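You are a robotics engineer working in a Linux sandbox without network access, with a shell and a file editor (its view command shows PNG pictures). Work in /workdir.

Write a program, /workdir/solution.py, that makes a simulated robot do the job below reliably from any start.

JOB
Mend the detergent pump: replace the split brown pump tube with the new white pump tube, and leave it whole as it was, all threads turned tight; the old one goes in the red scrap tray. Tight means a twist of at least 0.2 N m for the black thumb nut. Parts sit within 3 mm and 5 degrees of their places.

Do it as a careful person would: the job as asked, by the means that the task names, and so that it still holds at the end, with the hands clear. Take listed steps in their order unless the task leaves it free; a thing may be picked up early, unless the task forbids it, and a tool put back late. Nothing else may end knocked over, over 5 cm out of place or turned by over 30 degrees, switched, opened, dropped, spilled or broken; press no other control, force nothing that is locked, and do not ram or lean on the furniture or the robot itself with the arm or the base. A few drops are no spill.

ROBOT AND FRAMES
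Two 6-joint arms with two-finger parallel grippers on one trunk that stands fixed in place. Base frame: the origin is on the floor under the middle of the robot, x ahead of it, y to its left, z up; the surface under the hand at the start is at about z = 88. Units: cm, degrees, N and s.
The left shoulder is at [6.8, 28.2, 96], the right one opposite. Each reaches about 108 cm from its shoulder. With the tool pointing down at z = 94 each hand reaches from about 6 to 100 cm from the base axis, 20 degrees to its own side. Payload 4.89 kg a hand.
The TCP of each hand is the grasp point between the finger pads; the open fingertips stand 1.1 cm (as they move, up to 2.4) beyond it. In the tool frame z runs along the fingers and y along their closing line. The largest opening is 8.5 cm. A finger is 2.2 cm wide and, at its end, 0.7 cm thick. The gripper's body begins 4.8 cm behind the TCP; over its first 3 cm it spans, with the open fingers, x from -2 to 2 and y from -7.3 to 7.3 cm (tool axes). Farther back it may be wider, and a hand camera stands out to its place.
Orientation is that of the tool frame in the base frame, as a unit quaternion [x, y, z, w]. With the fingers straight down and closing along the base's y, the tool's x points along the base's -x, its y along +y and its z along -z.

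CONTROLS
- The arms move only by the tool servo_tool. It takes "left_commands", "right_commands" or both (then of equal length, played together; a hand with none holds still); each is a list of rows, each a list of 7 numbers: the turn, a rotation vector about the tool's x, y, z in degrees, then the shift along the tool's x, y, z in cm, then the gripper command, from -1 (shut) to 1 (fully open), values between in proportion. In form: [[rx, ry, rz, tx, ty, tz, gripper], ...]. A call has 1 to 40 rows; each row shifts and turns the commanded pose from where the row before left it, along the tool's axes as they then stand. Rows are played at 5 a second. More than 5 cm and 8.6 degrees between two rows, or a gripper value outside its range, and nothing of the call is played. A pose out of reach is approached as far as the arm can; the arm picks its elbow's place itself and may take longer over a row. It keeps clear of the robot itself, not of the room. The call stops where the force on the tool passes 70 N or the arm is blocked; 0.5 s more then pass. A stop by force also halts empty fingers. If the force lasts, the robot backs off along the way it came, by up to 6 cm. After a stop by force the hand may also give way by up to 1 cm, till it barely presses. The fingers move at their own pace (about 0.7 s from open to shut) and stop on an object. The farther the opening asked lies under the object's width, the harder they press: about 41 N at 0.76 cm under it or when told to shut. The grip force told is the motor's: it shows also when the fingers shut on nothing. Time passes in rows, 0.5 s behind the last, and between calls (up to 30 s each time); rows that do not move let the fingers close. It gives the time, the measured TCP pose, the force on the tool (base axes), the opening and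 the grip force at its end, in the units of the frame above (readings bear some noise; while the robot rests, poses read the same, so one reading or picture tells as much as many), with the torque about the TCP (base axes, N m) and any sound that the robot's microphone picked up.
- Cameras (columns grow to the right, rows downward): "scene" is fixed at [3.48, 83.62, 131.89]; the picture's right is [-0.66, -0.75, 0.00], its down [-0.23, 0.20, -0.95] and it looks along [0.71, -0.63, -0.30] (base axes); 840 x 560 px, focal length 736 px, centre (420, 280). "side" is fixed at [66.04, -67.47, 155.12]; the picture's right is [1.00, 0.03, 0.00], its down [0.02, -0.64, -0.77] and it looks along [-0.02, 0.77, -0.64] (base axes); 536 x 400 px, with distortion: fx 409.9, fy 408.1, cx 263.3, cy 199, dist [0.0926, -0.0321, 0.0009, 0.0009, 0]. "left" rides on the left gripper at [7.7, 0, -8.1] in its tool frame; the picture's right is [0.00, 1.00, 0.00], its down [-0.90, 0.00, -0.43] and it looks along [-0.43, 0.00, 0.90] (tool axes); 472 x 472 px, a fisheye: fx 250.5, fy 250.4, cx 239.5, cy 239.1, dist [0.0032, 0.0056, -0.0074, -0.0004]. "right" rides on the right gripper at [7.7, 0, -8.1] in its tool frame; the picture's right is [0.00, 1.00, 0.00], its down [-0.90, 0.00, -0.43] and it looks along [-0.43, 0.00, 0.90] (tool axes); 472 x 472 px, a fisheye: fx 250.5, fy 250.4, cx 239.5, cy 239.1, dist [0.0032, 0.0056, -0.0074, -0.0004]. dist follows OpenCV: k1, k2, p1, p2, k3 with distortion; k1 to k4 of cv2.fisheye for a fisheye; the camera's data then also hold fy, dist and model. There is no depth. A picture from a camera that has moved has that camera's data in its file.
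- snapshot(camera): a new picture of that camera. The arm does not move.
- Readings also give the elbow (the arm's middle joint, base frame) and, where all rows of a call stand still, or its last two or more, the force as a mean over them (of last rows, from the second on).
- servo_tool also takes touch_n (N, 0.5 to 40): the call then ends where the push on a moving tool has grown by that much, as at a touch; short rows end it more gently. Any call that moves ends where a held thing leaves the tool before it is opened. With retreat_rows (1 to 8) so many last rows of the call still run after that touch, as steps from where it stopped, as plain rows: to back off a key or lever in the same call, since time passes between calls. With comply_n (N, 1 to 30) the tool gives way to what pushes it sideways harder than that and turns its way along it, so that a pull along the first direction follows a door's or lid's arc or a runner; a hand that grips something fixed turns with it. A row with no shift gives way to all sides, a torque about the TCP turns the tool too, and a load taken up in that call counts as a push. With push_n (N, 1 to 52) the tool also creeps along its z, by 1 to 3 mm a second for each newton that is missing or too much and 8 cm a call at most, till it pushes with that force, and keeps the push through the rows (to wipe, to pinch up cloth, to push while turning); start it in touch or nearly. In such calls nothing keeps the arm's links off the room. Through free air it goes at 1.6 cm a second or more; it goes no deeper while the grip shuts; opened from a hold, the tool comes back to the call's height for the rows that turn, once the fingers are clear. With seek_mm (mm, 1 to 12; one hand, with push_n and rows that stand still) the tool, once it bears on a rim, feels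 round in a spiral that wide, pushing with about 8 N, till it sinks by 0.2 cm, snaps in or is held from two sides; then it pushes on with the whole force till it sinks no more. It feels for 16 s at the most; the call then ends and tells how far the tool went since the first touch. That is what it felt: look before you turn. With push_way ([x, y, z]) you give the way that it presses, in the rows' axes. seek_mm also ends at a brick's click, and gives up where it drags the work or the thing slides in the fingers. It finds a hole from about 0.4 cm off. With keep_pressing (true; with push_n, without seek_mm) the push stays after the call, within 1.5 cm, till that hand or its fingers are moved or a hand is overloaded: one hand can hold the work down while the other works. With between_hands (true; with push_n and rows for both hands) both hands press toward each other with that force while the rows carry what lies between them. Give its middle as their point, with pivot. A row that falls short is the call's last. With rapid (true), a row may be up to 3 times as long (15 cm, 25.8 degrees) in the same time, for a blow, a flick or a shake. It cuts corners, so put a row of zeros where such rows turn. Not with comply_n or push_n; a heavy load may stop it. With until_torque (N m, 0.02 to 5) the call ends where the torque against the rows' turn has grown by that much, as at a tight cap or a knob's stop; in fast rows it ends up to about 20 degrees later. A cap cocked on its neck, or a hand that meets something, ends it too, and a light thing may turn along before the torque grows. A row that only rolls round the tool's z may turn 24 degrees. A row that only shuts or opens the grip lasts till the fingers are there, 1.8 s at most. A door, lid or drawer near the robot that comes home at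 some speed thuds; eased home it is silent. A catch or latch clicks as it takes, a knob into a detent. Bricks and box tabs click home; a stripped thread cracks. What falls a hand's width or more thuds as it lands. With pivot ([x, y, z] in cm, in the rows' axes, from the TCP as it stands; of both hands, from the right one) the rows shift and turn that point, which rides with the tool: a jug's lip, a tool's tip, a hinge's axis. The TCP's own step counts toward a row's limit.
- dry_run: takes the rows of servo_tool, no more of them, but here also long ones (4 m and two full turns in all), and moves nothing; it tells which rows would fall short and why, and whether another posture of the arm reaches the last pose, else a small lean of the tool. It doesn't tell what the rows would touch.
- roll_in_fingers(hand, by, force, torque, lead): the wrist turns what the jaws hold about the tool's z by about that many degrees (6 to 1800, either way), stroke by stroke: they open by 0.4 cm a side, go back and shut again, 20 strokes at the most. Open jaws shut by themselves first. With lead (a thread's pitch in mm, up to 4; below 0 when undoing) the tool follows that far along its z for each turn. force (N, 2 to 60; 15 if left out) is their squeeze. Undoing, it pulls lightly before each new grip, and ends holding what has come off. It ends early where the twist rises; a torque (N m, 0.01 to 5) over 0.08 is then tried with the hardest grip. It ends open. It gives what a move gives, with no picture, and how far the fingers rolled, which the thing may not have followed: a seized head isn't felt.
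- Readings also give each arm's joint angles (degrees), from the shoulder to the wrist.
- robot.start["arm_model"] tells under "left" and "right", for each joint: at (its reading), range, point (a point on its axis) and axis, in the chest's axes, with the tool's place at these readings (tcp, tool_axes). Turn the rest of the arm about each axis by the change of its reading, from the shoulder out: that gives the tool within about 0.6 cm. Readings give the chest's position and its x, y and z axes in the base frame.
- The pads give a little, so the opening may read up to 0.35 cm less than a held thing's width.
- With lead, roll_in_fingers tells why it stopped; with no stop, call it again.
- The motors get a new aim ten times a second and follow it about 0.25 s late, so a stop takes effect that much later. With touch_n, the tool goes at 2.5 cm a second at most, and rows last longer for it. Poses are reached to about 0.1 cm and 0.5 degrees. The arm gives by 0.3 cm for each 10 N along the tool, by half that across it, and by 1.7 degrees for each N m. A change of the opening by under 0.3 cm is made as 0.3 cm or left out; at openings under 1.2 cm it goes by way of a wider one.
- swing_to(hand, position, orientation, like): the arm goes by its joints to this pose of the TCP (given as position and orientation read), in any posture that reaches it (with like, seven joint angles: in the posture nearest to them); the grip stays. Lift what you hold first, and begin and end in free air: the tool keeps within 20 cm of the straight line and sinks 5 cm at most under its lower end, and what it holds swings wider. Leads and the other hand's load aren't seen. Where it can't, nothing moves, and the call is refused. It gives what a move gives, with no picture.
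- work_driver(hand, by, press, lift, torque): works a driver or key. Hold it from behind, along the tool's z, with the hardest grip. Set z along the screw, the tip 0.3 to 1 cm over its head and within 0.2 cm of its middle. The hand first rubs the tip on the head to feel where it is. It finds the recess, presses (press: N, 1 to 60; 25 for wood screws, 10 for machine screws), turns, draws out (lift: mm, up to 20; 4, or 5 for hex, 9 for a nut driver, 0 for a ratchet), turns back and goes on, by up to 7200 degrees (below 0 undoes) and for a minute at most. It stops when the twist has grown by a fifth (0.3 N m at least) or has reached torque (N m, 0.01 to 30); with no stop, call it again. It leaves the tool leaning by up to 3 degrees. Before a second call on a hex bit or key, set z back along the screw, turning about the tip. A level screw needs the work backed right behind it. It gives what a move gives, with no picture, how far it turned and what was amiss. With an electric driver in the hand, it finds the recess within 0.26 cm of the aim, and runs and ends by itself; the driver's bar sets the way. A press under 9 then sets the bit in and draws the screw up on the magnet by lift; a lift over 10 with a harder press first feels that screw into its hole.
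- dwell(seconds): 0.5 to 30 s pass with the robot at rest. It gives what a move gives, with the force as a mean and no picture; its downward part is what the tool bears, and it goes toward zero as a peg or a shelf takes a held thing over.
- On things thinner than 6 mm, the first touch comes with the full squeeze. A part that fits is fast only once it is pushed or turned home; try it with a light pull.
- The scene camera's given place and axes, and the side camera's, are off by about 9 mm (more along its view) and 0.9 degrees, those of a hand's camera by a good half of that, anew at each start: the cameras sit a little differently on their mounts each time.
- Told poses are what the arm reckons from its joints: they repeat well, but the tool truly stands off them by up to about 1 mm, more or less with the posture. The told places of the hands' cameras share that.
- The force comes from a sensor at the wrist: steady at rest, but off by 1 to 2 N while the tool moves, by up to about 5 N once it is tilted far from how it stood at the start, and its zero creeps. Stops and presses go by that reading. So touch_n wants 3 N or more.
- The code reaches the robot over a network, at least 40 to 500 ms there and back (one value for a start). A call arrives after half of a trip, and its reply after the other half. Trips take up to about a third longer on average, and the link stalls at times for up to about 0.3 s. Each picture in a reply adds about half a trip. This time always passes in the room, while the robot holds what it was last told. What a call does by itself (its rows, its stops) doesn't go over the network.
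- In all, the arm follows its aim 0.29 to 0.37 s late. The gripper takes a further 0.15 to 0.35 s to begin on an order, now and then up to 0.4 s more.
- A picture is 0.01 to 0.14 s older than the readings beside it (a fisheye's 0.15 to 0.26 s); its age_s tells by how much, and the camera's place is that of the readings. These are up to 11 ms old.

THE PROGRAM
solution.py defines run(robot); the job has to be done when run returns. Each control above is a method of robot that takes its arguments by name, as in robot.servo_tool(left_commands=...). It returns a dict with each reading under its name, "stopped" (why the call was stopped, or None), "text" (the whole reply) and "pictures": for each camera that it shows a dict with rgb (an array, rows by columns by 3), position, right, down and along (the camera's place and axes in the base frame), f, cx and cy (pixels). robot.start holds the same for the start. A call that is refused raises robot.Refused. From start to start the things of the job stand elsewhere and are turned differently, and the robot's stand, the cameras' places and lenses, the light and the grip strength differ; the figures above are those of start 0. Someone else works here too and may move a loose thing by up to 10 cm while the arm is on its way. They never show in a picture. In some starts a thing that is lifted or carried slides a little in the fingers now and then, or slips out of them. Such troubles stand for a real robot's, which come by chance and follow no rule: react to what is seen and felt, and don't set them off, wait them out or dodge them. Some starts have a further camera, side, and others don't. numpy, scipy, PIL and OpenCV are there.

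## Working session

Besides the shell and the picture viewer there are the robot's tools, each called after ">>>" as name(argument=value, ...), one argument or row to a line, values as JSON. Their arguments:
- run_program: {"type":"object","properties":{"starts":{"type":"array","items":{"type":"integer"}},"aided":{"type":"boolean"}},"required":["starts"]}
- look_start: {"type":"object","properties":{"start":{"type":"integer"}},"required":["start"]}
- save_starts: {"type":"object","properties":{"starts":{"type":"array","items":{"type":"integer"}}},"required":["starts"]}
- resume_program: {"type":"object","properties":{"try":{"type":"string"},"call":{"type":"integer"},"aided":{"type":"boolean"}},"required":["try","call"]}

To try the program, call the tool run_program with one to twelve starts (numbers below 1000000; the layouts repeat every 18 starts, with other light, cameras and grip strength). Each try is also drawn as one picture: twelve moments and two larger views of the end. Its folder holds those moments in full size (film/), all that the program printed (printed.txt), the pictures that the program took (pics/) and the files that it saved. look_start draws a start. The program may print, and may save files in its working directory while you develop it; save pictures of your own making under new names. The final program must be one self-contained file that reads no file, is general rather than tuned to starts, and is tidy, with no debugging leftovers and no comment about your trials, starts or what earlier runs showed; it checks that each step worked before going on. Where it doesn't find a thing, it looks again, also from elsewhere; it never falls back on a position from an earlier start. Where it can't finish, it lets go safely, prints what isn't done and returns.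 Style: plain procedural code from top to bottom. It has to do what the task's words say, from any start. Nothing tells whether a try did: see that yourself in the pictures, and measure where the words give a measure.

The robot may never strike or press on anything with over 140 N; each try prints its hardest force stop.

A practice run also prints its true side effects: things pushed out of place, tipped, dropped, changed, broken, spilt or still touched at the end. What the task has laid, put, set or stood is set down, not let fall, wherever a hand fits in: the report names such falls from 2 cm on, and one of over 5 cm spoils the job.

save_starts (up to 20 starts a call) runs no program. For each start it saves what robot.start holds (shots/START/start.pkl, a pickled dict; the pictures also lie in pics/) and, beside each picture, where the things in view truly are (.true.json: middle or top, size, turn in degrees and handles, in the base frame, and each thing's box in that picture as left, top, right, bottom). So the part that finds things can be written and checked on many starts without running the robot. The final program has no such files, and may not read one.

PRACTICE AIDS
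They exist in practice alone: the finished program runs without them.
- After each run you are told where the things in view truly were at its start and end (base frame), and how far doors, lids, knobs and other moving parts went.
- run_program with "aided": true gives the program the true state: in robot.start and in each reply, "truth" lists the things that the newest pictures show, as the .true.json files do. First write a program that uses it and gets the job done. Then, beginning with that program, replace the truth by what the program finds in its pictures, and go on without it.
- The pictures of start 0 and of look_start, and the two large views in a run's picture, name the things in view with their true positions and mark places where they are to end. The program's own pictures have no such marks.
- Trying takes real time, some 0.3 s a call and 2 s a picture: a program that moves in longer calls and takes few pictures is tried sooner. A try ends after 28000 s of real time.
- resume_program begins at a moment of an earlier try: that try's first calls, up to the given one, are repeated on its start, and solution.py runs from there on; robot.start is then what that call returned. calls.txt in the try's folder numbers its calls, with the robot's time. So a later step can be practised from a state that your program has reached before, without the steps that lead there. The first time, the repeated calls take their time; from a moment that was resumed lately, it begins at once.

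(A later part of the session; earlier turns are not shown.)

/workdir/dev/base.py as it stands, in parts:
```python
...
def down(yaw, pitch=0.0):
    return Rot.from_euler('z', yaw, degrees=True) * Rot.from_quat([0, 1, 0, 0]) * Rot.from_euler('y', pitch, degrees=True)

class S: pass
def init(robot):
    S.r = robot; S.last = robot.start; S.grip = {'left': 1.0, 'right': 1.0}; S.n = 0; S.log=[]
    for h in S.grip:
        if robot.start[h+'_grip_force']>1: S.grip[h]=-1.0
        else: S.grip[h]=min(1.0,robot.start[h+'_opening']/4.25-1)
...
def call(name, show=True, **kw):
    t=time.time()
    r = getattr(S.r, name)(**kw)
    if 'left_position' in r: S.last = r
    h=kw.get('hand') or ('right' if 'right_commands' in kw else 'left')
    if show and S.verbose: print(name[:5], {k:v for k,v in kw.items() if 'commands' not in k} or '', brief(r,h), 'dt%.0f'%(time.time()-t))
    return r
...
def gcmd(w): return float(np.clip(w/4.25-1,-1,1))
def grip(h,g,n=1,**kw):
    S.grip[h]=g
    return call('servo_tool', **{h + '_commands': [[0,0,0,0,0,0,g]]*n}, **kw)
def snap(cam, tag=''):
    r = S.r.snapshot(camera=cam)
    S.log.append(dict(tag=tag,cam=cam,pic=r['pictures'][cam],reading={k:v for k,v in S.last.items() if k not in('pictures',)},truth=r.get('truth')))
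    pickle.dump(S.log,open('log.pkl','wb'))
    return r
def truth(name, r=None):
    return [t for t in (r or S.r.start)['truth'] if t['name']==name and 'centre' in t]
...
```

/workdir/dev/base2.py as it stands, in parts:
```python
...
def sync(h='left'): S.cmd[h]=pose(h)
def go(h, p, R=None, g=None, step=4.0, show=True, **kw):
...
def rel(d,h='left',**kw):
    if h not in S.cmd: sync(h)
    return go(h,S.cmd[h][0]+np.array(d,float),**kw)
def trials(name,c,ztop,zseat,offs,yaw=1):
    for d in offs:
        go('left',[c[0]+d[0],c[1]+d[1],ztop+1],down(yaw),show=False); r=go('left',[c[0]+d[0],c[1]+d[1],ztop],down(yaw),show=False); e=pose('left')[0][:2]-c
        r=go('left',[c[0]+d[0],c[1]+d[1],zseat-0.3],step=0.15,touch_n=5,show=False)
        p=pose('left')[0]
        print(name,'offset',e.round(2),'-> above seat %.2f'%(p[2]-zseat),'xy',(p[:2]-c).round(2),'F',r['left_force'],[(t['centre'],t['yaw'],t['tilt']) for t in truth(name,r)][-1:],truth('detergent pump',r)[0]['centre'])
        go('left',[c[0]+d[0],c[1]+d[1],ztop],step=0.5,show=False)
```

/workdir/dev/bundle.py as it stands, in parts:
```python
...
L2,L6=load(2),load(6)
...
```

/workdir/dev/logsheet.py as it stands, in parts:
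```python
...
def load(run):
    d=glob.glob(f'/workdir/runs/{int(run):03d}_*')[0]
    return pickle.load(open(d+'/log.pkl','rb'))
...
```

View /workdir/start0/pics/000_scene.png

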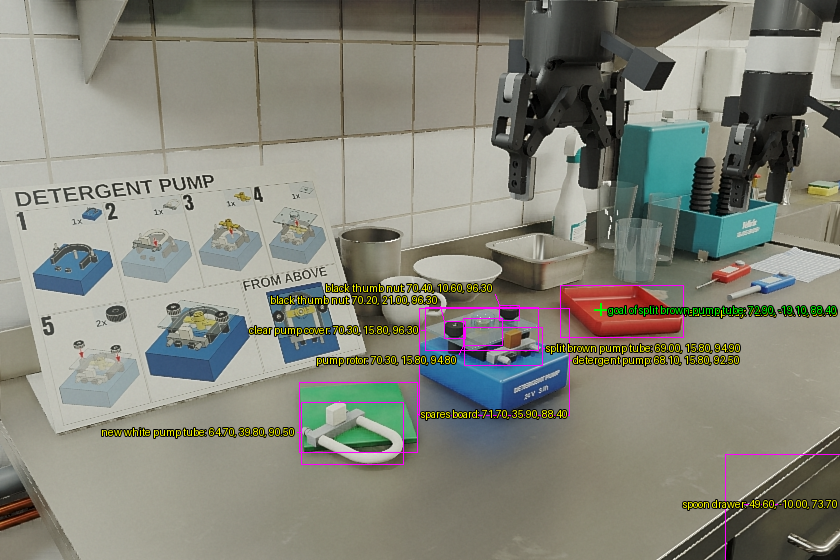

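```bash
cd /workdir; cat dev/logsheet.py dev/sheet.py dev/pr.sh dev/reach.py dev/e6.py dev/e5.py; python -c "
import sys; sys.path.insert(0,'dev')
import numpy as np
from bundle import *
x=np.load('dev/bundle.npy')
print({k:round(float(v),3) for k,v in zip(dk,x[nP:nD])})
print({k:x[6+3*i:9+3*i].round(2).tolist() for i,k in enumerate(keys)})
for i,e in enumerate(L2): print(i,e['tag'],e['reading']['left_position'],end='; ')
print()
for i,e in enumerate(L6): print(i,e['tag'],e['reading']['left_position'],end='; ')
"; python dev/logsheet.py 6 6 0.7
```

```text
import sys,pickle,cv2,numpy as np,glob
sys.path.insert(0,'/workdir/dev')
from sheet import sheet
def load(run):
    d=glob.glob(f'/workdir/runs/{int(run):03d}_*')[0]
    return pickle.load(open(d+'/log.pkl','rb'))
if __name__=='__main__':
    L=load(sys.argv[1])
    if len(sys.argv)==2:
        for i,e in enumerate(L): print(i,e['tag'],e['cam'])
    else:
        cols,scale=int(sys.argv[2]),float(sys.argv[3]); crop=[int(v) for v in sys.argv[4].split(',')]
        ims=[]
        for i in sys.argv[5:]:
            im=L[int(i)]['pic']['rgb'][:,:,::-1][crop[1]:crop[3],crop[0]:crop[2]]
            im=cv2.resize(im,None,fx=scale,fy=scale,interpolation=cv2.INTER_CUBIC)
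            cv2.putText(im,f"{i} {L[int(i)]['tag']}",(5,18),0,0.6,(0,0,255),1); ims.append(im)
        sheet(ims,'/workdir/pics/a.png',cols,1.0)
import sys,cv2,numpy as np,glob
def sheet(files,out,cols=3,scale=1.0,crop=None):
    ims=[]
    for f in files:
        i=cv2.imread(f) if isinstance(f,str) else f
        if crop: i=i[crop[1]:crop[3],crop[0]:crop[2]]
        i=cv2.resize(i,None,fx=scale,fy=scale,interpolation=cv2.INTER_CUBIC if scale>1 else cv2.INTER_AREA)
        if isinstance(f,str): cv2.putText(i,f.split('/')[-1][:-4],(5,18),0,0.6,(0,255,255),1)
        ims.append(i)
    H=max(i.shape[0] for i in ims);W=max(i.shape[1] for i in ims)
    ims=[cv2.copyMakeBorder(i,0,H-i.shape[0],0,W-i.shape[1],cv2.BORDER_CONSTANT) for i in ims]
    while len(ims)%cols: ims.append(np.zeros_like(ims[0]))
    cv2.imwrite(out,np.vstack([np.hstack(ims[i:i+cols]) for i in range(0,len(ims),cols)]))
if __name__=='__main__':
    out,cols,scale=sys.argv[1],int(sys.argv[2]),float(sys.argv[3])
    sheet(sys.argv[4:],out,cols,scale)
#!/bin/bash
d=${1:-$(ls -d /workdir/runs/* | tail -1)}; echo $d; sed 's/| left joints allow[^|]*//; s/left_//g; s/| joint angles: \[[^]]*\]//; s/ pics \[\]//' $d/printed.txt | cut -c1-${2:-420}
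import json,pickle,numpy as np,glob
def things(s):
    th={}
    for f in glob.glob(f'/workdir/shots/{s}/pics/*.true.json'):
        for t in json.load(open(f))['things']:
            if 'centre' in t: th[(t['name'],tuple(t['centre']))]=t
    return list(th.values())
def zmax(p,side):
    r=np.hypot(p[0]-6,p[1]-42*side); r=np.sqrt(r*r-13.3**2)-10
    return 96-24.2+np.sqrt(81.68**2-r*r) if r<81.68 else 0
if __name__=='__main__':
  for s in range(18):
    T=things(s); out=f'{s:2d} '
    for n in ('black thumb nut','split brown pump tube','new white pump tube','red scrap tray'):
        for t in T:
            if t['name']==n:
                p=np.array(t['centre'][:2]); a=np.radians(t['yaw'])
                if 'tube' in n: p=p-3.0*np.array([-np.sin(a),np.cos(a)])
                out+=' | %s L%3.0f R%3.0f'%(n[:5],zmax(p,1),zmax(p,-1))
    print(out)
def run(robot):
    init(robot); S.verbose=False
    h='left'
    cp,cR=pose(h)
    def mv(p,R=None,step=4,rest=0,tag=''):
        nonlocal cp,cR
        R=R or cR; p=np.array(p,float)
        rows=rows_to(cp,cR,p,R,1.0,step)+[[0,0,0,0,0,0,1.0]]*rest
        r=call('servo_tool',left_commands=rows); cp,cR=p,R
        mp,mR=pose(h)
        print(tag,p.round(2),'err',(mp-cp).round(2),np.degrees((mR*cR.inv()).as_rotvec()).round(2),r['left_joint angles'],r['stopped'] or '')
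    for c in ([60,15],[84.8,4.6]):
        c=np.array([*c,100.5])
        mv(c+[-12,0,4],down(20)); mv(c,tag='arrive'); mv(c,rest=3,tag='rest')
        for d in ([.03,0,0],[.06,0,0],[.1,0,0],[.2,0,0],[.15,0,0],[.1,0,0],[0,0,0],[0,.05,0],[0,.1,0],[0,.05,0],[0,0,0]): mv(c+d)
        mv(c+[0,0,-.5],step=.1); mv(c+[0,0,-.7],step=.1); mv(c); mv(c,down(20,.3));mv(c,down(20,.6));mv(c,down(20,.3)); mv(c,down(20)); mv(c,down(21));mv(c,down(20))
        mv(c+[-5,5,0]);mv(c,tag='back'); mv(c+[-5,-5,0]);mv(c,tag='back');mv(c,down(-100));mv(c,down(20));mv(c,down(120));mv(c,down(20))
    mv([84.8,4.6,102]);mv([84.8,4.6,100.5]); print(S.last['text'])
def views(tag):
    S.verbose=False
    c=np.array([70.3,15.85])
    for p,R in [((c[0]+2,c[1],101),down(1,0)),((c[0]-4,c[1],100.5),down(1,-15)),((c[0],c[1],101),down(91))]:
        go('left',p,R,g=1); snap('left',tag)
    go('left',(c[0],c[1],103),down(1))
    S.verbose=True
def run(robot):
    init(robot)
    rel([0,0,3]); roll(150); snap('left','nut held')
    go('left',[52,22,98],down(0)); go('left',[52,22,91.5],down(0)); go('left',[52,22,90],down(0),step=0.1,touch_n=3)
    grip('left',gcmd(4.6)); rel([0,0,12])
    c=np.array([70.3,15.85])
    views('cover')
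    go('left',[*c,102],down(1),g=gcmd(4.6)); go('left',[*c,98.2],down(1),step=0.5,touch_n=5); snap('left','cover pre')
    grip('left',-1); snap('left','cover gripped')
    rel([0,0,1],step=0.2); rel([0,0,4],step=1); snap('left','cover held'); T('clear pump cover')
    go('left',[50,8,103],down(0)); snap('left','cover held'); go('left',[50,8,92],down(0)); go('left',[50,8,90],down(0),step=0.1,touch_n=3)
    grip('left',gcmd(4.6)); rel([0,0,4]); snap('left','cover on table'); rel([0,0,8]);snap('left','cover on table'); T('clear pump cover')
    views('rotor')
    go('left',[*c,102],down(1),g=gcmd(3.4)); go('left',[*c,97.6],down(1),step=0.5,touch_n=5); snap('left','rotor pre')
    grip('left',-1); snap('left','rotor gripped')
    rel([0,0,0.5],step=0.1);rel([0,0,0.5],step=0.1); rel([0,0,4],step=1); snap('left','rotor held'); T('pump rotor')
    go('left',[48,37,103],down(0)); snap('left','rotor held'); go('left',[48,37,93.5],down(0)); go('left',[48,37,90],down(0),step=0.1,touch_n=3)
    grip('left',gcmd(3.6)); rel([0,0,4]); snap('left','rotor on table'); rel([0,0,8]);snap('left','rotor on table'); T('pump rotor')
    views('old tube')
    snap('scene');snap('side')
{'bx': 6.577, 'by0': -9.974, 'by1': 5.567, 'bz0': 0.229, 'br': 0.499, 'Ri': 3.651, 'Ro': 4.406, 'wy': -4.588, 'wz': 7.195, 'px': 5.207, 'pr': 0.831, 'sr': 0.293, 'lx0': 0.827, 'lx1': 2.003, 'ly0': -7.079, 'ly1': -6.161, 'lz': 5.993, 'hr': 0.379, 'hz': 7.7, 'tR': 3.006, 'tr': 0.54, 'tz': 0.559, 'gx': 3.982, 'gy0': -6.134, 'gy1': -4.723, 'gz': 1.23, 'ax': 1.087, 'ay0': -6.084, 'ay1': -4.918, 'az': 3.439, 'ar': 0.152, 'bar': 0.446, 'nR': 1.308, 'nz0': 0.429, 'nh': 0.212, 'cx': 6.425, 'cy0': -4.462, 'cy1': 4.755, 'cz': 0.334, 'kR': 1.54, 'chr': 0.217, 'uR': 0.94, 'uh': 0.411, 'mx': 3.299, 'my': 0.772, 'mz0': 1.566, 'mz1':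 1.569, 'oR': 0.687, 'ox': 1.642}
{'pumpA': [70.26, 15.81, -88.94], 'pumpB': [70.21, 15.82, -88.92], 'tubeA': [70.25, 15.8, -88.94], 'tubeB': [70.22, 15.82, -88.94], 'tubeC': [70.22, 15.82, -89.0], 'new': [63.28, 39.5, 100.56], 'nutA': [70.17, 21.0, 0.0], 'nutB': [70.36, 10.6, -0.0], 'coverA': [70.09, 15.8, -89.01], 'coverB': [70.08, 15.82, -89.02], 'coverT': [49.72, 7.9, -89.31], 'rotorB': [70.23, 15.83, -88.88], 'rotorT': [47.86, 36.96, -89.64], 'nutC': [51.99, 28.04, 0.0], 'nutD': [51.99, 21.97, -0.0]}
0 a [59.99, 15.9, 115.02]; 1  [68.28, 15.87, 104.05]; 2  [74.34, 15.82, 102.88]; 3  [70.31, 15.84, 102.12]; 4  [70.35, 15.87, 101.95]; 5  [64.24, 15.88, 102.03]; 6  [61.89, 29.95, 112.02]; 7  [66.02, 40.07, 100.03]; 8  [65.95, 39.96, 96.03]; 9  [65.94, 39.98, 96.04]; 10  [72.04, 45.03, 104.0]; 11  [59.98, 30.04, 114.94]; 
0 nut held [70.36, 10.64, 105.45]; 1 cover [72.3, 15.77, 100.97]; 2 cover [66.31, 15.78, 100.41]; 3 cover [70.3, 15.95, 101.03]; 4 cover pre [70.33, 15.82, 98.19]; 5 cover gripped [70.33, 15.83, 98.21]; 6 cover held [70.28, 15.82, 103.19]; 7 cover held [50.08, 7.99, 102.87]; 8 cover on table [50.04, 7.9, 95.06]; 9 cover on table [49.96, 7.9, 103.02]; 10 rotor [72.4, 15.79, 101.1]; 11 rotor [66.31, 15.81, 100.49]; 12 rotor [70.3, 15.82, 101.08]; 13 rotor pre [70.31, 15.85, 97.6]; 14 rotor gripped [70.3, 15.84, 97.6]; 15 rotor held [70.34, 15.93, 102.59]; 16 rotor held [47.94, 36.98, 103.0]; 17 rotor on table [48.03, 36.98, 96.43]; 18 rotor on table [48.03, 36.97, 104.45]; 19 old tube [72.35, 16.0, 100.98]; 20 old tube [66.31, 15.87, 100.48]; 21 old tube [70.28, 15.87, 100.97]; 22  [70.34, 15.86, 103.01]; 23  [70.34, 15.86, 103.01]; Traceback (most recent call last):
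  File "/workdir/dev/logsheet.py", line 12, in <module>
    cols,scale=int(sys.argv[2]),float(sys.argv[3]); crop=[int(v) for v in sys.argv[4].split(',')]
                                                                          ~~~~~~~~^^^
IndexError: list index out of range
```

View /workdir/pics/a.png

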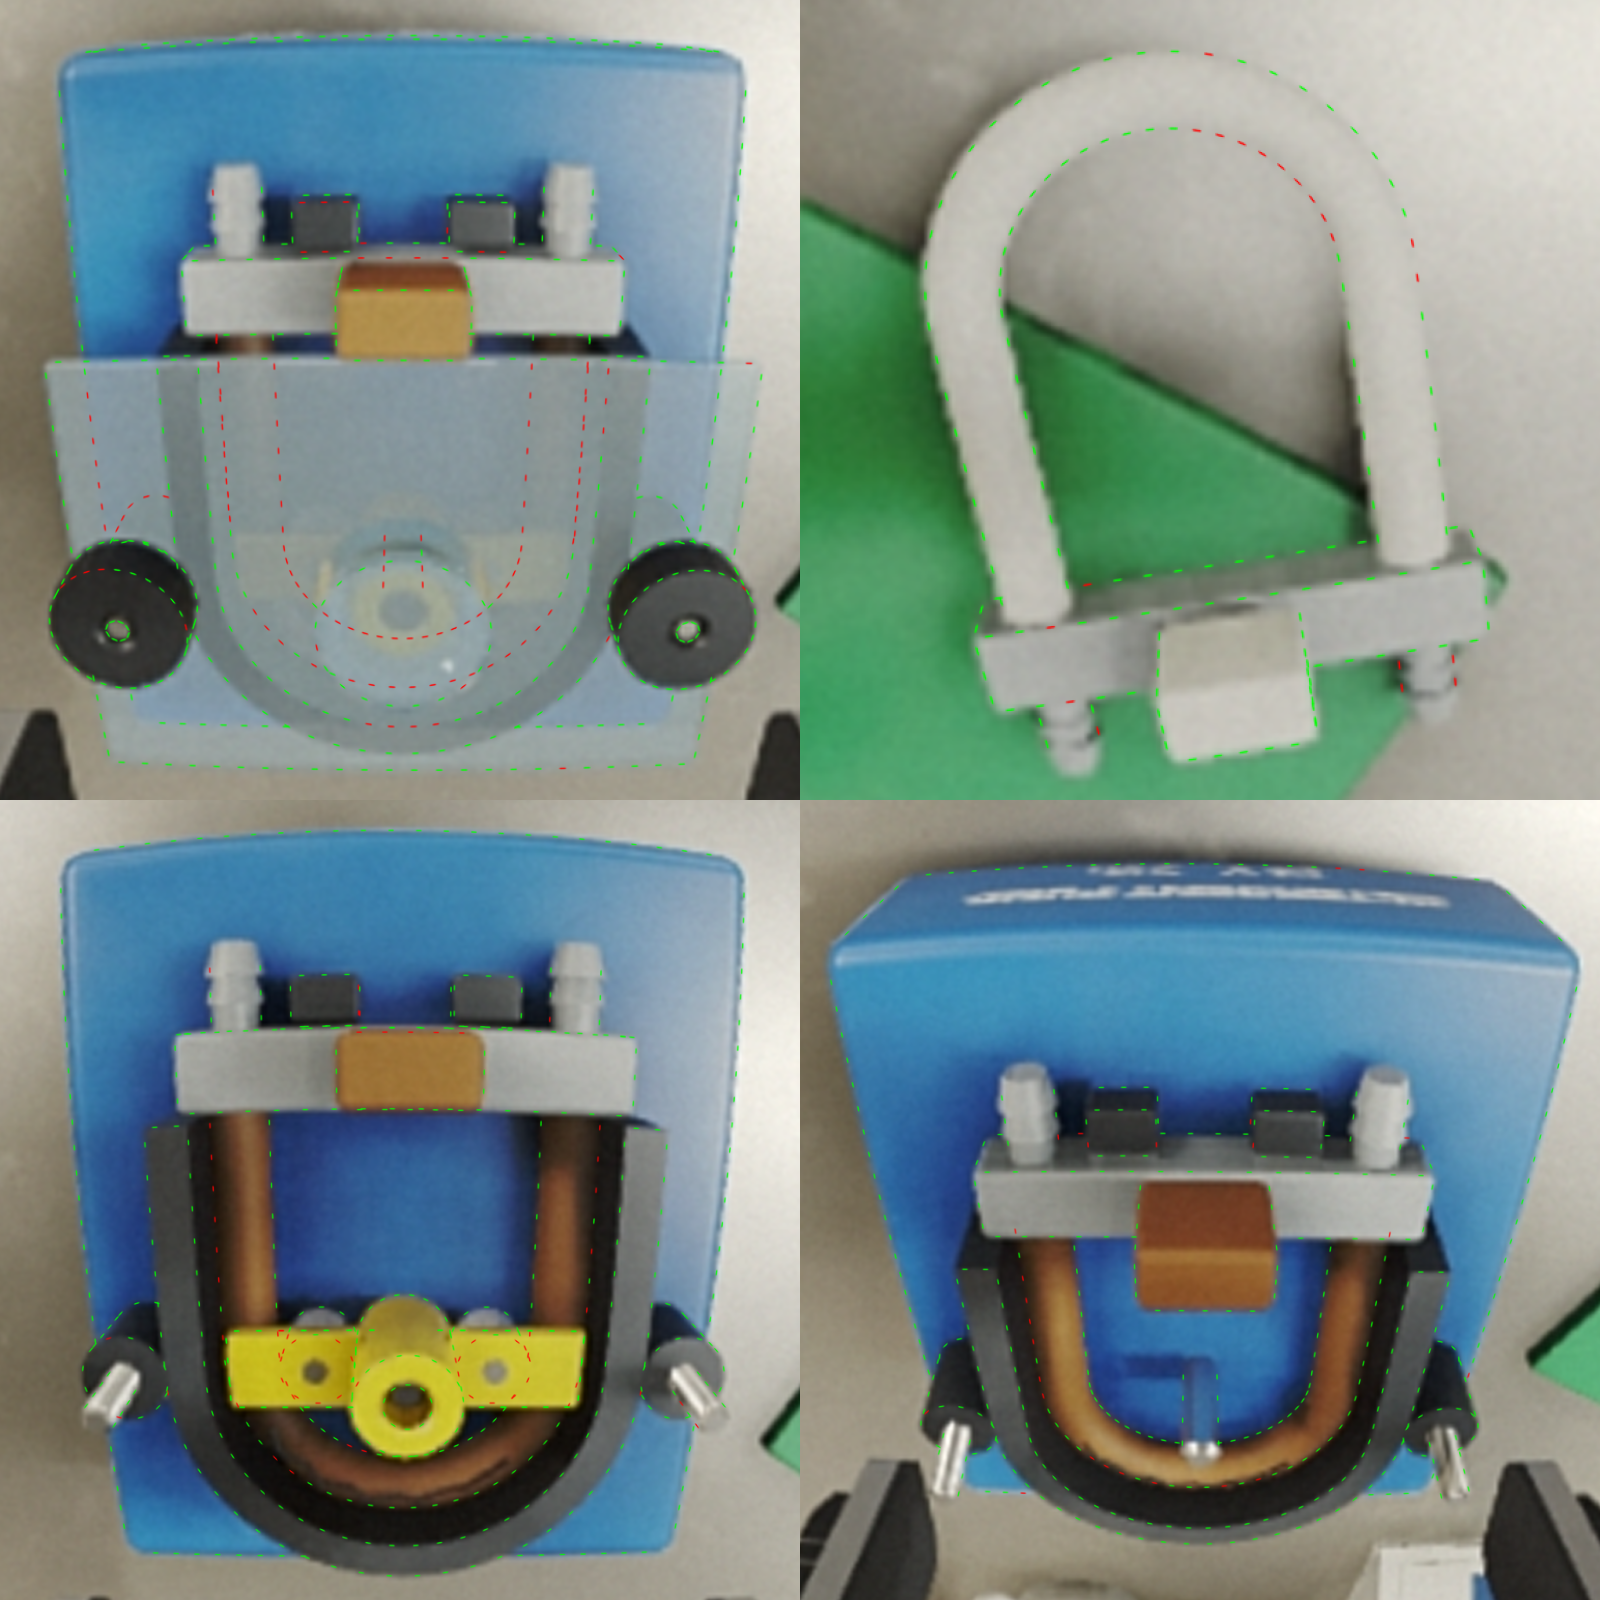

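```bash
cd /workdir; cat > dev/e8.py <<'EOF'
def run(robot):
    init(robot); S.verbose=False
    go('right',[30,-42,112],down(0))
    t=truth('pump rotor',snap('scene'))
    print(t, truth('detergent pump'))
    c=np.array([70.3,15.85])
    go('left',[48,37,100],down(0),g=gcmd(3.6)); go('left',[48,37,92.4],down(0),step=1)
    S.verbose=True
    grip('left',-1); rel([0,0,10]); go('left',[*c,102],down(1)); snap('left','rotor held')
    print(truth('pump rotor',S.last))
    S.verbose=False
    trials('pump rotor',c,100.4,97.6,[(0,0),(0.1,0),(0.2,0),(0,-0.15),(0,0.3)])
    S.verbose=True
    go('left',[c[0]+0.25,c[1]+0.2,100.6],down(1))
    call('servo_tool',left_commands=[[0,0,0,0,0,0,-1]]*5,push_n=8,seek_mm=5)
    print(truth('pump rotor',S.last),truth('detergent pump',S.last))
    sync(); snap('left','rotor seek')
EOF
cat dev/base.py dev/base2.py dev/e8.py > solution.py; tail -5 runs/006_start0/calls.txt
```

```text
164 430.4 s servo_tool
165 430.4 s snapshot
166 433.6 s servo_tool
167 433.6 s snapshot
168 433.8 s snapshot
```

>>> resume_program(
  try="006_start0",
  call=168,
  aided=true,
)

```text
start 0: the program ran to its end; ended at 483 s after 31 calls; force stops 0; side effects: dp rotor is still touched; picture: runs/010_start0/film.png
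truly, at the start (base frame, cm): detergent pump middle [68.1, 15.8, 92.5], turned -89.0 degrees; new white pump tube middle [64.7, 39.8, 90.5], turned 101.0 degrees; pump rotor middle [70.3, 15.8, 94.8], turned -89.0 degrees; clear pump cover middle [70.3, 15.8, 96.3], turned -89.0 degrees; black thumb nut middle [70.2, 21.0, 96.3], turned -89.0 degrees; black thumb nut middle [70.4, 10.6, 96.3], turned -89.0 degrees; split brown pump tube middle [69.0, 15.8, 94.9], turned -89.0 degrees; red scrap tray top [72.9, -19.1, 88.4], turned -120.0 degrees; red scrap tray middle [72.9, -19.1, 89.4], turned -120.0 degrees; spoon drawer middle [49.6, -10.0, 73.7], slid to 0.0 (shut 0.0, open 36.8); spares board middle [71.7, 35.9, 88.4], turned -119.0 degrees
truly, at the end (base frame, cm): detergent pump middle [68.1, 15.8, 92.5], turned -89.0 degrees; new white pump tube middle [64.7, 39.8, 90.5], turned 101.0 degrees; pump rotor middle [70.2, 15.8, 94.8], turned -89.0 degrees; clear pump cover middle [50.0, 7.9, 89.1], turned -89.0 degrees; black thumb nut middle [52.1, 28.0, 88.7], turned -90.0 degrees; black thumb nut middle [52.1, 22.0, 88.7], turned 8.0 degrees; split brown pump tube middle [69.0, 15.8, 94.9], turned -89.0 degrees; red scrap tray top [72.9, -19.1, 88.4], turned -120.0 degrees; spares board middle [71.7, 35.9, 88.4], turned -119.0 degrees; coffee cup middle [91.8, 10.3, 91.3], turned -148.0 degrees; cutlery pot middle [102.5, 11.0, 94.5], turned -90.0 degrees; soup bowl middle [97.5, -4.5, 90.7], turned 64.0 degrees; red scrap tray middle [72.9, -19.1, 89.4], turned -120.0 degrees; detergent pump leaflet middle [97.0, 44.2, 101.3], turned -93.0 degrees; fork drawer middle [49.6, 39.3, 73.7], slid to 0.0 (shut 0.0, open 36.8); spoon drawer middle [49.6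, -10.0, 73.7], slid to 0.0 (shut 0.0, open 36.8)
truly, parts that move: spoon drawer slides from 0 (shut) to 368 (open) mm: 0 at the start, 0 to 0 on the way, 0 at the end; fork drawer slides from 0 (shut) to 368 (open) mm: 0 at the start, 0 to 0 on the way, 0 at the end; hardness meter power button slides from 0 (shut) to 4 (open) mm: -0 at the start, -0 to -0 on the way, -0 at the end
[{'name': 'pump rotor', 'centre': [48.0, 37.0, 89.6], 'size': [6.6, 1.9, 3.2], 'yaw': -90.0, 'tilt': 0, 'foot_top_z': [88.0, 91.2]}] [{'name': 'detergent pump', 'centre': [68.1, 15.8, 92.5], 'size': [13.2, 15.6, 9.0], 'yaw': -89.0, 'tilt': 0, 'foot_top_z': [88.0, 97.0]}]
servo  t443 p[48.01, 37.09, 92.45] yaw-0.1 lean(0.0,0.2) F[0.43, 0.4, 0.89] T[-0.01, 0.06, 0.04] op1.89 g40  dt2
servo  t444 p[47.92, 37.08, 102.44] yaw-0.1 lean(-0.1,0.1) F[0.5, 0.3, -0.7] T[-0.04, 0.05, 0.01] op1.89 g41  dt2
servo  t446 p[70.27, 15.8, 101.94] yaw1.0 lean(-0.0,0.2) F[-0.4, 0.3, -0.3] T[-0.04, -0.07, 0.02] op1.89 g41  dt4
[{'name': 'pump rotor', 'centre': [70.2, 15.8, 99.1], 'size': [6.6, 1.9, 3.2], 'yaw': -89.0, 'tilt': 0, 'foot_top_z': [97.5, 100.7]}]
pump rotor offset [-0.02  0.02] -> above seat 0.02 xy [-0.01  0.  ] F [0.1, 0.5, 0.9] [([70.3, 15.9, 94.8], -89.0, 0)] [68.1, 15.8, 92.5]
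pump rotor offset [0.06 0.05] -> above seat 2.36 xy [0.03 0.01] F [-0.9, -0.2, -0.4] [([70.3, 15.9, 97.1], -89.0, 0)] [68.1, 15.8, 92.5]
pump rotor offset [0.16 0.01] -> above seat 2.43 xy [ 0.13 -0.02] F [-0.5, 0.4, 0.1] [([70.4, 15.9, 97.2], -89.0, 0)] [68.1, 15.8, 92.5]
pump rotor offset [-0.07 -0.07] -> above seat 0.02 xy [ 0.  -0.1] F [-0.1, 0.0, 0.9] [([70.3, 15.8, 94.8], -89.0, 0)] [68.1, 15.8, 92.5]
pump rotor offset [-0.05  0.33] -> above seat 2.61 xy [-0.03  0.36] F [-0.3, 0.4, 0.5] [([70.2, 16.2, 97.4], -89.0, 0)] [68.1, 15.8, 92.5]
servo  t477 p[70.51, 16.15, 100.63] yaw1.0 lean(0.1,0.2) F[-0.6, 0.4, -0.2] T[-0.05, -0.11, 0.02] op1.89 g41  dt1
servo {'push_n': 8, 'seek_mm': 5} t483 p[70.34, 15.79, 97.62] yaw1.0 lean(-0.7,0.1) F[-0.62, -0.02, 5.1] T[-0.03, 0.11, 0.04] op1.89 g41 the left tool went since the first touch: [-0.23, -0.31, -2.59]; stopped in row 5 (left hand): it sank and bears again, or is held from two sides; the commanded pose is now the measured one dt9
[{'name': 'pump rotor', 'centre': [70.2, 15.8, 94.8], 'size': [6.6, 1.9, 3.2], 'yaw': -89.0, 'tilt': 1, 'foot_top_z': [93.2, 96.4]}] [{'name': 'detergent pump', 'centre': [68.1, 15.8, 92.5], 'size': [13.2, 15.6, 9.0], 'yaw': -89.0, 'tilt': 0, 'foot_top_z': [88.0, 97.0]}]
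```

```bash
cd /workdir; cat > dev/e9.py <<'EOF'
def run(robot):
    init(robot); S.verbose=False
    c=np.array([70.3,15.85])
    grip('left',gcmd(3.4)); rel([0,0,6]); print(truth('pump rotor',S.last))
    go('left',[50,7.9,102],down(1),g=gcmd(4.6)); go('left',[50,7.9,91],down(1),step=1)
    S.verbose=True
    grip('left',-1); rel([0,0,10]); go('left',[*c,102],down(1)); snap('left','cover held')
    print(truth('clear pump cover',S.last))
    S.verbose=False
    trials('clear pump cover',c,100.6,98.2,[(0,0),(0.1,0),(0,-0.15),(0.25,0)])
    trials('clear pump cover',c,100.6,98.2,[(0,0)],yaw=2)
    trials('clear pump cover',c,100.6,98.2,[(0,0)],yaw=3)
    S.verbose=True
    go('left',[c[0]+0.2,c[1]+0.2,100.4],down(2))
    call('servo_tool',left_commands=[[0,0,0,0,0,0,-1]]*5,push_n=8,seek_mm=5)
    print(truth('clear pump cover',S.last),truth('detergent pump',S.last))
    sync(); snap('left','cover seek')
EOF
cat dev/base.py dev/base2.py dev/e9.py > solution.py; tail -2 runs/010_start0/calls.txt
```

```text
198 483.1 s servo_tool
199 483.2 s snapshot
```

>>> resume_program(
  try="010_start0",
  call=199,
  aided=true,
)

```text
start 0: the program ran to its end; ended at 540 s after 35 calls; force stops 0; side effects: dp cover is still touched; picture: runs/011_start0/film.png
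truly, at the start (base frame, cm): detergent pump middle [68.1, 15.8, 92.5], turned -89.0 degrees; new white pump tube middle [64.7, 39.8, 90.5], turned 101.0 degrees; pump rotor middle [70.3, 15.8, 94.8], turned -89.0 degrees; clear pump cover middle [70.3, 15.8, 96.3], turned -89.0 degrees; black thumb nut middle [70.2, 21.0, 96.3], turned -89.0 degrees; black thumb nut middle [70.4, 10.6, 96.3], turned -89.0 degrees; split brown pump tube middle [69.0, 15.8, 94.9], turned -89.0 degrees; red scrap tray top [72.9, -19.1, 88.4], turned -120.0 degrees; red scrap tray middle [72.9, -19.1, 89.4], turned -120.0 degrees; spoon drawer middle [49.6, -10.0, 73.7], slid to 0.0 (shut 0.0, open 36.8); spares board middle [71.7, 35.9, 88.4], turned -119.0 degrees
truly, at the end (base frame, cm): detergent pump middle [68.1, 15.8, 92.5], turned -89.0 degrees; new white pump tube middle [64.7, 39.8, 90.5], turned 101.0 degrees; pump rotor middle [70.2, 15.8, 94.8], turned -89.0 degrees; clear pump cover middle [70.3, 15.9, 96.3], turned -89.0 degrees; black thumb nut middle [52.1, 28.0, 88.7], turned -90.0 degrees; black thumb nut middle [52.1, 22.0, 88.7], turned 8.0 degrees; split brown pump tube middle [69.0, 15.8, 94.9], turned -89.0 degrees; red scrap tray top [72.9, -19.1, 88.4], turned -120.0 degrees; spares board middle [71.7, 35.9, 88.4], turned -119.0 degrees; coffee cup middle [91.8, 10.3, 91.3], turned -148.0 degrees; cutlery pot middle [102.5, 11.0, 94.5], turned -90.0 degrees; soup bowl middle [97.5, -4.5, 90.7], turned 64.0 degrees; red scrap tray middle [72.9, -19.1, 89.4], turned -120.0 degrees; detergent pump leaflet middle [97.0, 44.2, 101.3], turned -93.0 degrees; fork drawer middle [49.6, 39.3, 73.7], slid to 0.0 (shut 0.0, open 36.8); spoon drawer middle [49.6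, -10.0, 73.7], slid to 0.0 (shut 0.0, open 36.8)
truly, parts that move: spoon drawer slides from 0 (shut) to 368 (open) mm: 0 at the start, 0 to 0 on the way, 0 at the end; fork drawer slides from 0 (shut) to 368 (open) mm: 0 at the start, 0 to 0 on the way, 0 at the end; hardness meter power button slides from 0 (shut) to 4 (open) mm: -0 at the start, -0 to -0 on the way, -0 at the end
[{'name': 'pump rotor', 'centre': [70.2, 15.8, 94.8], 'size': [6.6, 1.9, 3.2], 'yaw': -89.0, 'tilt': 0, 'foot_top_z': [93.2, 96.4]}]
servo  t492 p[50.01, 7.89, 91.02] yaw1.0 lean(0.0,-0.3) F[-0.65, 0.32, 0.17] T[-0.02, -0.09, 0.03] op3.21 g41  dt2
servo  t494 p[50.01, 7.91, 100.96] yaw1.0 lean(0.0,-0.2) F[0.1, 0.4, -1.3] T[-0.05, 0.0, 0.02] op3.21 g41  dt1
servo  t496 p[70.33, 15.91, 101.96] yaw0.9 lean(-0.1,-0.3) F[-0.8, -0.1, -0.1] T[0.01, -0.12, 0.03] op3.21 g41  dt2
[{'name': 'clear pump cover', 'centre': [70.3, 15.9, 100.1], 'size': [12.8, 9.2, 2.2], 'yaw': -89.0, 'tilt': 0, 'foot_top_z': [99.0, 101.2]}]
clear pump cover offset [0.   0.03] -> above seat -0.01 xy [0.04 0.04] F [-0.2, 0.0, 0.5] [([70.3, 15.9, 96.3], -89.0, 0)] [68.1, 15.8, 92.5]
clear pump cover offset [0.16 0.06] -> above seat 1.80 xy [0.19 0.06] F [-0.7, 0.3, 0.9] [([70.4, 15.9, 98.1], -89.0, 0)] [68.1, 15.8, 92.5]
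clear pump cover offset [ 0.02 -0.12] -> above seat -0.02 xy [ 0.04 -0.11] F [-0.5, 0.0, 1.8] [([70.3, 15.8, 96.3], -89.0, 0)] [68.1, 15.8, 92.5]
clear pump cover offset [0.23 0.05] -> above seat 1.79 xy [0.25 0.06] F [-0.3, -0.2, 1.0] [([70.5, 15.9, 98.1], -89.0, 0)] [68.1, 15.8, 92.5]
clear pump cover offset [0.06 0.05] -> above seat 0.03 xy [0.06 0.03] F [0.2, 1.1, 0.1] [([70.3, 15.9, 96.3], -88.0, 0)] [68.1, 15.8, 92.5]
clear pump cover offset [0.04 0.05] -> above seat 1.76 xy [0.09 0.04] F [-0.2, 0.2, 0.2] [([70.3, 15.9, 98.1], -87.0, 1)] [68.1, 15.8, 92.5]
servo  t535 p[70.53, 16.12, 100.44] yaw1.9 lean(-0.1,-0.0) F[-0.4, 0.3, -0.5] T[-0.03, -0.08, 0.02] op3.21 g41  dt1
servo {'push_n': 8, 'seek_mm': 5} t539 p[70.4, 15.91, 98.19] yaw1.6 lean(-0.2,-0.2) F[-0.94, 0.28, 4.77] T[-0.19, -0.08, 0.0] op3.21 g41 the left tool went since the first touch: [-0.17, -0.2, -1.8]; stopped in row 5 (left hand): it sank and bears again, or is held from two sides; the commanded pose is now the measured one dt8
[{'name': 'clear pump cover', 'centre': [70.3, 15.9, 96.3], 'size': [12.8, 9.2, 2.2], 'yaw': -89.0, 'tilt': 0, 'foot_top_z': [95.2, 97.4]}] [{'name': 'detergent pump', 'centre': [68.1, 15.8, 92.5], 'size': [13.2, 15.6, 9.0], 'yaw': -89.0, 'tilt': 0, 'foot_top_z': [88.0, 97.0]}]
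```

```bash
cd /workdir; cat > dev/e10.py <<'EOF'
def run(robot):
    init(robot); S.verbose=False
    c=np.array([70.21,21.02])
    grip('left',gcmd(4.6)); rel([0,0,6]); print(truth('clear pump cover',S.last))
    go('left',[52.07,28,102],down(1),g=gcmd(4.2)); go('left',[52.07,28,90.7],down(1),step=1)
    S.verbose=True
    grip('left',-1); rel([0,0,10]); go('left',[*c,102],down(1)); snap('left','nut held')
    print(truth('black thumb nut',S.last))
    S.verbose=False
    trials('black thumb nut',c,100.3,98.3,[(0,0),(0.1,0),(0,-0.15),(0.25,0),(0,0.4)])
    S.verbose=True
    go('left',[*c,100.3],down(1))
    call('servo_tool',left_commands=[[0,0,0,0,0,0,-1]]*5,push_n=6,seek_mm=5)
    print(truth('black thumb nut',S.last),truth('detergent pump',S.last))
    sync(); snap('left','nut seek')
    for i in range(2):
        call('roll_in_fingers',hand='left',by=1800,lead=1.0,torque=0.3)
        print(truth('black thumb nut',S.last),truth('detergent pump',S.last))
    snap('left','nut tight')
EOF
cat dev/base.py dev/base2.py dev/e10.py > solution.py; tail -2 runs/011_start0/calls.txt
```

```text
233 539.4 s servo_tool
234 539.5 s snapshot
```

>>> resume_program(
  try="011_start0",
  call=234,
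  aided=true,
)

```text
start 0: the program ran to its end; ended at 715 s after 34 calls; force stops 0; side effects: none; picture: runs/012_start0/film.png
truly, at the start (base frame, cm): detergent pump middle [68.1, 15.8, 92.5], turned -89.0 degrees; new white pump tube middle [64.7, 39.8, 90.5], turned 101.0 degrees; pump rotor middle [70.3, 15.8, 94.8], turned -89.0 degrees; clear pump cover middle [70.3, 15.8, 96.3], turned -89.0 degrees; black thumb nut middle [70.2, 21.0, 96.3], turned -89.0 degrees; black thumb nut middle [70.4, 10.6, 96.3], turned -89.0 degrees; split brown pump tube middle [69.0, 15.8, 94.9], turned -89.0 degrees; red scrap tray top [72.9, -19.1, 88.4], turned -120.0 degrees; red scrap tray middle [72.9, -19.1, 89.4], turned -120.0 degrees; spoon drawer middle [49.6, -10.0, 73.7], slid to 0.0 (shut 0.0, open 36.8); spares board middle [71.7, 35.9, 88.4], turned -119.0 degrees
truly, at the end (base frame, cm): detergent pump middle [68.1, 15.9, 92.5], turned -88.0 degrees; new white pump tube middle [64.7, 39.8, 90.5], turned 101.0 degrees; pump rotor middle [70.2, 15.9, 94.8], turned -88.0 degrees; clear pump cover middle [70.3, 16.0, 96.3], turned -88.0 degrees; black thumb nut middle [70.1, 21.1, 96.4], turned 107.0 degrees; black thumb nut middle [52.1, 22.0, 88.7], turned 8.0 degrees; split brown pump tube middle [69.0, 15.9, 94.9], turned -88.0 degrees; red scrap tray top [72.9, -19.1, 88.4], turned -120.0 degrees; spares board middle [71.7, 35.9, 88.4], turned -119.0 degrees; coffee cup middle [91.8, 10.3, 91.3], turned -148.0 degrees; cutlery pot middle [102.5, 11.0, 94.5], turned -90.0 degrees; detergent pump leaflet middle [97.0, 44.2, 101.3], turned -93.0 degrees; fork drawer middle [49.6, 39.3, 73.7], slid to 0.0 (shut 0.0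, open 36.8); soup bowl middle [97.5, -4.5, 90.7], turned 64.0 degrees; red scrap tray middle [72.9, -19.1, 89.4], turned -120.0 degrees; hardness meter middle [64.7, -52.3, 88.9], turned -93.0 degrees
truly, parts that move: spoon drawer slides from 0 (shut) to 368 (open) mm: 0 at the start, 0 to 0 on the way, 0 at the end; fork drawer slides from 0 (shut) to 368 (open) mm: 0 at the start, 0 to 0 on the way, 0 at the end; hardness meter power button slides from 0 (shut) to 4 (open) mm: -0 at the start, -0 to -0 on the way, -0 at the end
b nut offset [ 0.01 -0.15] -> above seat 1.32 xy [ 0.   -0.07] F [-0.2, 1.5, 0.5] [([52.1, 22.0, 88.7], 8.0, 0)] [68.1, 15.8, 92.5]
black thumb nut offset [0.21 0.01] -> above seat 1.36 xy [0.27 0.  ] F [-0.8, 0.5, 0.7] [([52.1, 22.0, 88.7], 8.0, 0)] [68.1, 15.8, 92.5]
black thumb nut offset [-0.02  0.38] -> above seat 1.39 xy [-0.01  0.37] F [-0.5, 0.5, 1.2] [([52.1, 22.0, 88.7], 8.0, 0)] [68.1, 15.8, 92.5]
servo  t581 p[70.14, 21.03, 100.3] yaw1.1 lean(0.0,-0.1) F[-0.3, 1.1, 0.2] T[-0.14, -0.03, 0.03] op2.67 g41  dt1
servo {'push_n': 6, 'seek_mm': 5} t586 p[70.14, 21.07, 98.86] yaw1.1 lean(0.5,-0.1) F[-2.53, 1.31, 4.49] T[0.02, -0.07, 0.04] op2.67 g41 the left tool went since the first touch: [-0.02, 0.0, 0.0]; stopped in row 5 (left hand): it sank and bears again, or is held from two sides; the commanded pose is now the measured one dt9
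[{'name': 'black thumb nut', 'centre': [70.1, 21.1, 96.9], 'size': [2.7, 2.7, 1.5], 'yaw': -91.0, 'tilt': 0, 'foot_top_z': [96.2, 97.7]}, {'name': 'black thumb nut', 'centre': [52.1, 22.0, 88.7], 'size': [2.7, 2.7, 1.5], 'yaw': 8.0, 'tilt': 0, 'foot_top_z': [88.0, 89.5]}] [{'name': 'detergent pump', 'centre': [68.1, 15.8, 92.5], 'size': [13.2, 15.6, 9.0], 'yaw': -89.0, 'tilt': 0, 'foot_top_z': [88.0, 97.0]}]
roll_ {'hand': 'left', 'by': 1800, 'lead': 1.0, 'torque': 0.3} t651 p[70.11, 21.04, 98.66] yaw-159.3 lean(-0.4,0.5) F[-0.36, 0.15, -0.52] T[0.0, -0.03, 0.02] op4.08 g0 fingers rolled: 1060.0; strokes: 7 dt80
[{'name': 'black thumb nut', 'centre': [70.1, 21.1, 96.6], 'size': [2.7, 2.7, 1.5], 'yaw': -72.0, 'tilt': 0, 'foot_top_z': [95.9, 97.4]}, {'name': 'black thumb nut', 'centre': [52.1, 22.0, 88.7], 'size': [2.7, 2.7, 1.5], 'yaw': 8.0, 'tilt': 0, 'foot_top_z': [88.0, 89.5]}] [{'name': 'detergent pump', 'centre': [68.1, 15.9, 92.5], 'size': [13.2, 15.6, 9.0], 'yaw': -89.0, 'tilt': 0, 'foot_top_z': [88.0, 97.0]}]
roll_ {'hand': 'left', 'by': 1800, 'lead': 1.0, 'torque': 0.3} t715 p[70.02, 21.1, 98.44] yaw-159.8 lean(0.1,0.2) F[-0.13, 0.43, 0.35] T[0.0, -0.01, 0.01] op4.08 g0 fingers rolled: 900.0; strokes: 6 dt83
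[{'name': 'black thumb nut', 'centre': [70.1, 21.1, 96.4], 'size': [2.7, 2.7, 1.5], 'yaw': 107.0, 'tilt': 0, 'foot_top_z': [95.6, 97.1]}, {'name': 'black thumb nut', 'centre': [52.1, 22.0, 88.7], 'size': [2.7, 2.7, 1.5], 'yaw': 8.0, 'tilt': 0, 'foot_top_z': [88.0, 89.5]}] [{'name': 'detergent pump', 'centre': [68.1, 15.9, 92.5], 'size': [13.2, 15.6, 9.0], 'yaw': -88.0, 'tilt': 0, 'foot_top_z': [88.0, 97.0]}]
```

```bash
cd /workdir; dev/pr.sh runs/012_start0 260 | head -12; tail -2 runs/012_start0/calls.txt
cat > dev/e11.py <<'EOF'
def run(robot):
    init(robot); S.verbose=True
    h='left'
    go('left',[70.1,21.1,98.35],down(120)); print(truth('black thumb nut',S.last)[0])
    grip('left',-1,3)
    for k in range(8):
        r=call('servo_tool',left_commands=[[0,0,8,0,0,0.002,-1]]*20,until_torque=0.35)
        print(truth('black thumb nut',S.last)[0],truth('detergent pump',S.last))
        if r['stopped']: break
        sync(); grip('left',gcmd(3.6)); go('left',[70.1,21.1,98.32],down(120)); grip('left',-1,1)
    call('dwell',seconds=1)
    for k in range(4):
        r=call('servo_tool',left_commands=[[0,0,1,0,0,0,-1]]*2+[[0,0,0,0,0,0,-1]]*2)
        print(truth('black thumb nut',S.last)[0]['yaw'],truth('detergent pump',S.last))
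    grip('left',gcmd(3.6)); call('dwell',seconds=1)
    print(truth('black thumb nut',S.last)[0]['yaw'],truth('detergent pump',S.last))
EOF
cat dev/base.py dev/base2.py dev/e11.py > solution.py
```

```text
runs/012_start0
[{'name': 'clear pump cover', 'centre': [70.3, 15.9, 96.3], 'size': [12.8, 9.2, 2.2], 'yaw': -89.0, 'tilt': 0, 'foot_top_z': [95.2, 97.4]}]
servo  t549 p[52.09, 27.96, 90.71] yaw1.1 lean(0.2,0.1) F[-0.04, 0.25, 0.02] T[-0.01, -0.02, 0.03] op2.67 g40  dt2
servo  t550 p[52.05, 27.97, 100.66] yaw1.1 lean(0.2,0.1) F[0.8, -0.1, -0.4] T[0.03, 0.11, 0.01] op2.67 g41  dt2
servo  t553 p[70.15, 21.09, 102.12] yaw1.1 lean(0.3,0.1) F[-0.8, 0.9, -0.3] T[-0.12, -0.11, 0.01] op2.67 g41  dt3
[{'name': 'black thumb nut', 'centre': [70.1, 21.1, 100.2], 'size': [2.7, 2.7, 1.5], 'yaw': -90.0, 'tilt': 1, 'foot_top_z': [99.4, 101.0]}, {'name': 'black thumb nut', 'centre': [52.1, 22.0, 88.7], 'size': [2.7, 2.7, 1.5], 'yaw': 8.0, 'tilt': 0, 'foot_top_z': 
black thumb nut offset [-0.01  0.02] -> above seat 0.58 xy [-0.03  0.02] F [-0.3, 0.4, 0.5] [([52.1, 22.0, 88.7], 8.0, 0)] [68.1, 15.8, 92.5]
black thumb nut offset [ 0.03 -0.02] -> above seat 1.28 xy [0.04 0.  ] F [-1.0, 0.8, 0.3] [([52.1, 22.0, 88.7], 8.0, 0)] [68.1, 15.8, 92.5]
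black thumb nut offset [ 0.01 -0.15] -> above seat 1.32 xy [ 0.   -0.07] F [-0.2, 1.5, 0.5] [([52.1, 22.0, 88.7], 8.0, 0)] [68.1, 15.8, 92.5]
black thumb nut offset [0.21 0.01] -> above seat 1.36 xy [0.27 0.  ] F [-0.8, 0.5, 0.7] [([52.1, 22.0, 88.7], 8.0, 0)] [68.1, 15.8, 92.5]
black thumb nut offset [-0.02  0.38] -> above seat 1.39 xy [-0.01  0.37] F [-0.5, 0.5, 1.2] [([52.1, 22.0, 88.7], 8.0, 0)] [68.1, 15.8, 92.5]
servo  t581 p[70.14, 21.03, 100.3] yaw1.1 lean(0.0,-0.1) F[-0.3, 1.1, 0.2] T[-0.14, -0.03, 0.03] op2.67 g41  dt1
267 715.1 s roll_in_fingers
268 715.1 s snapshot
```

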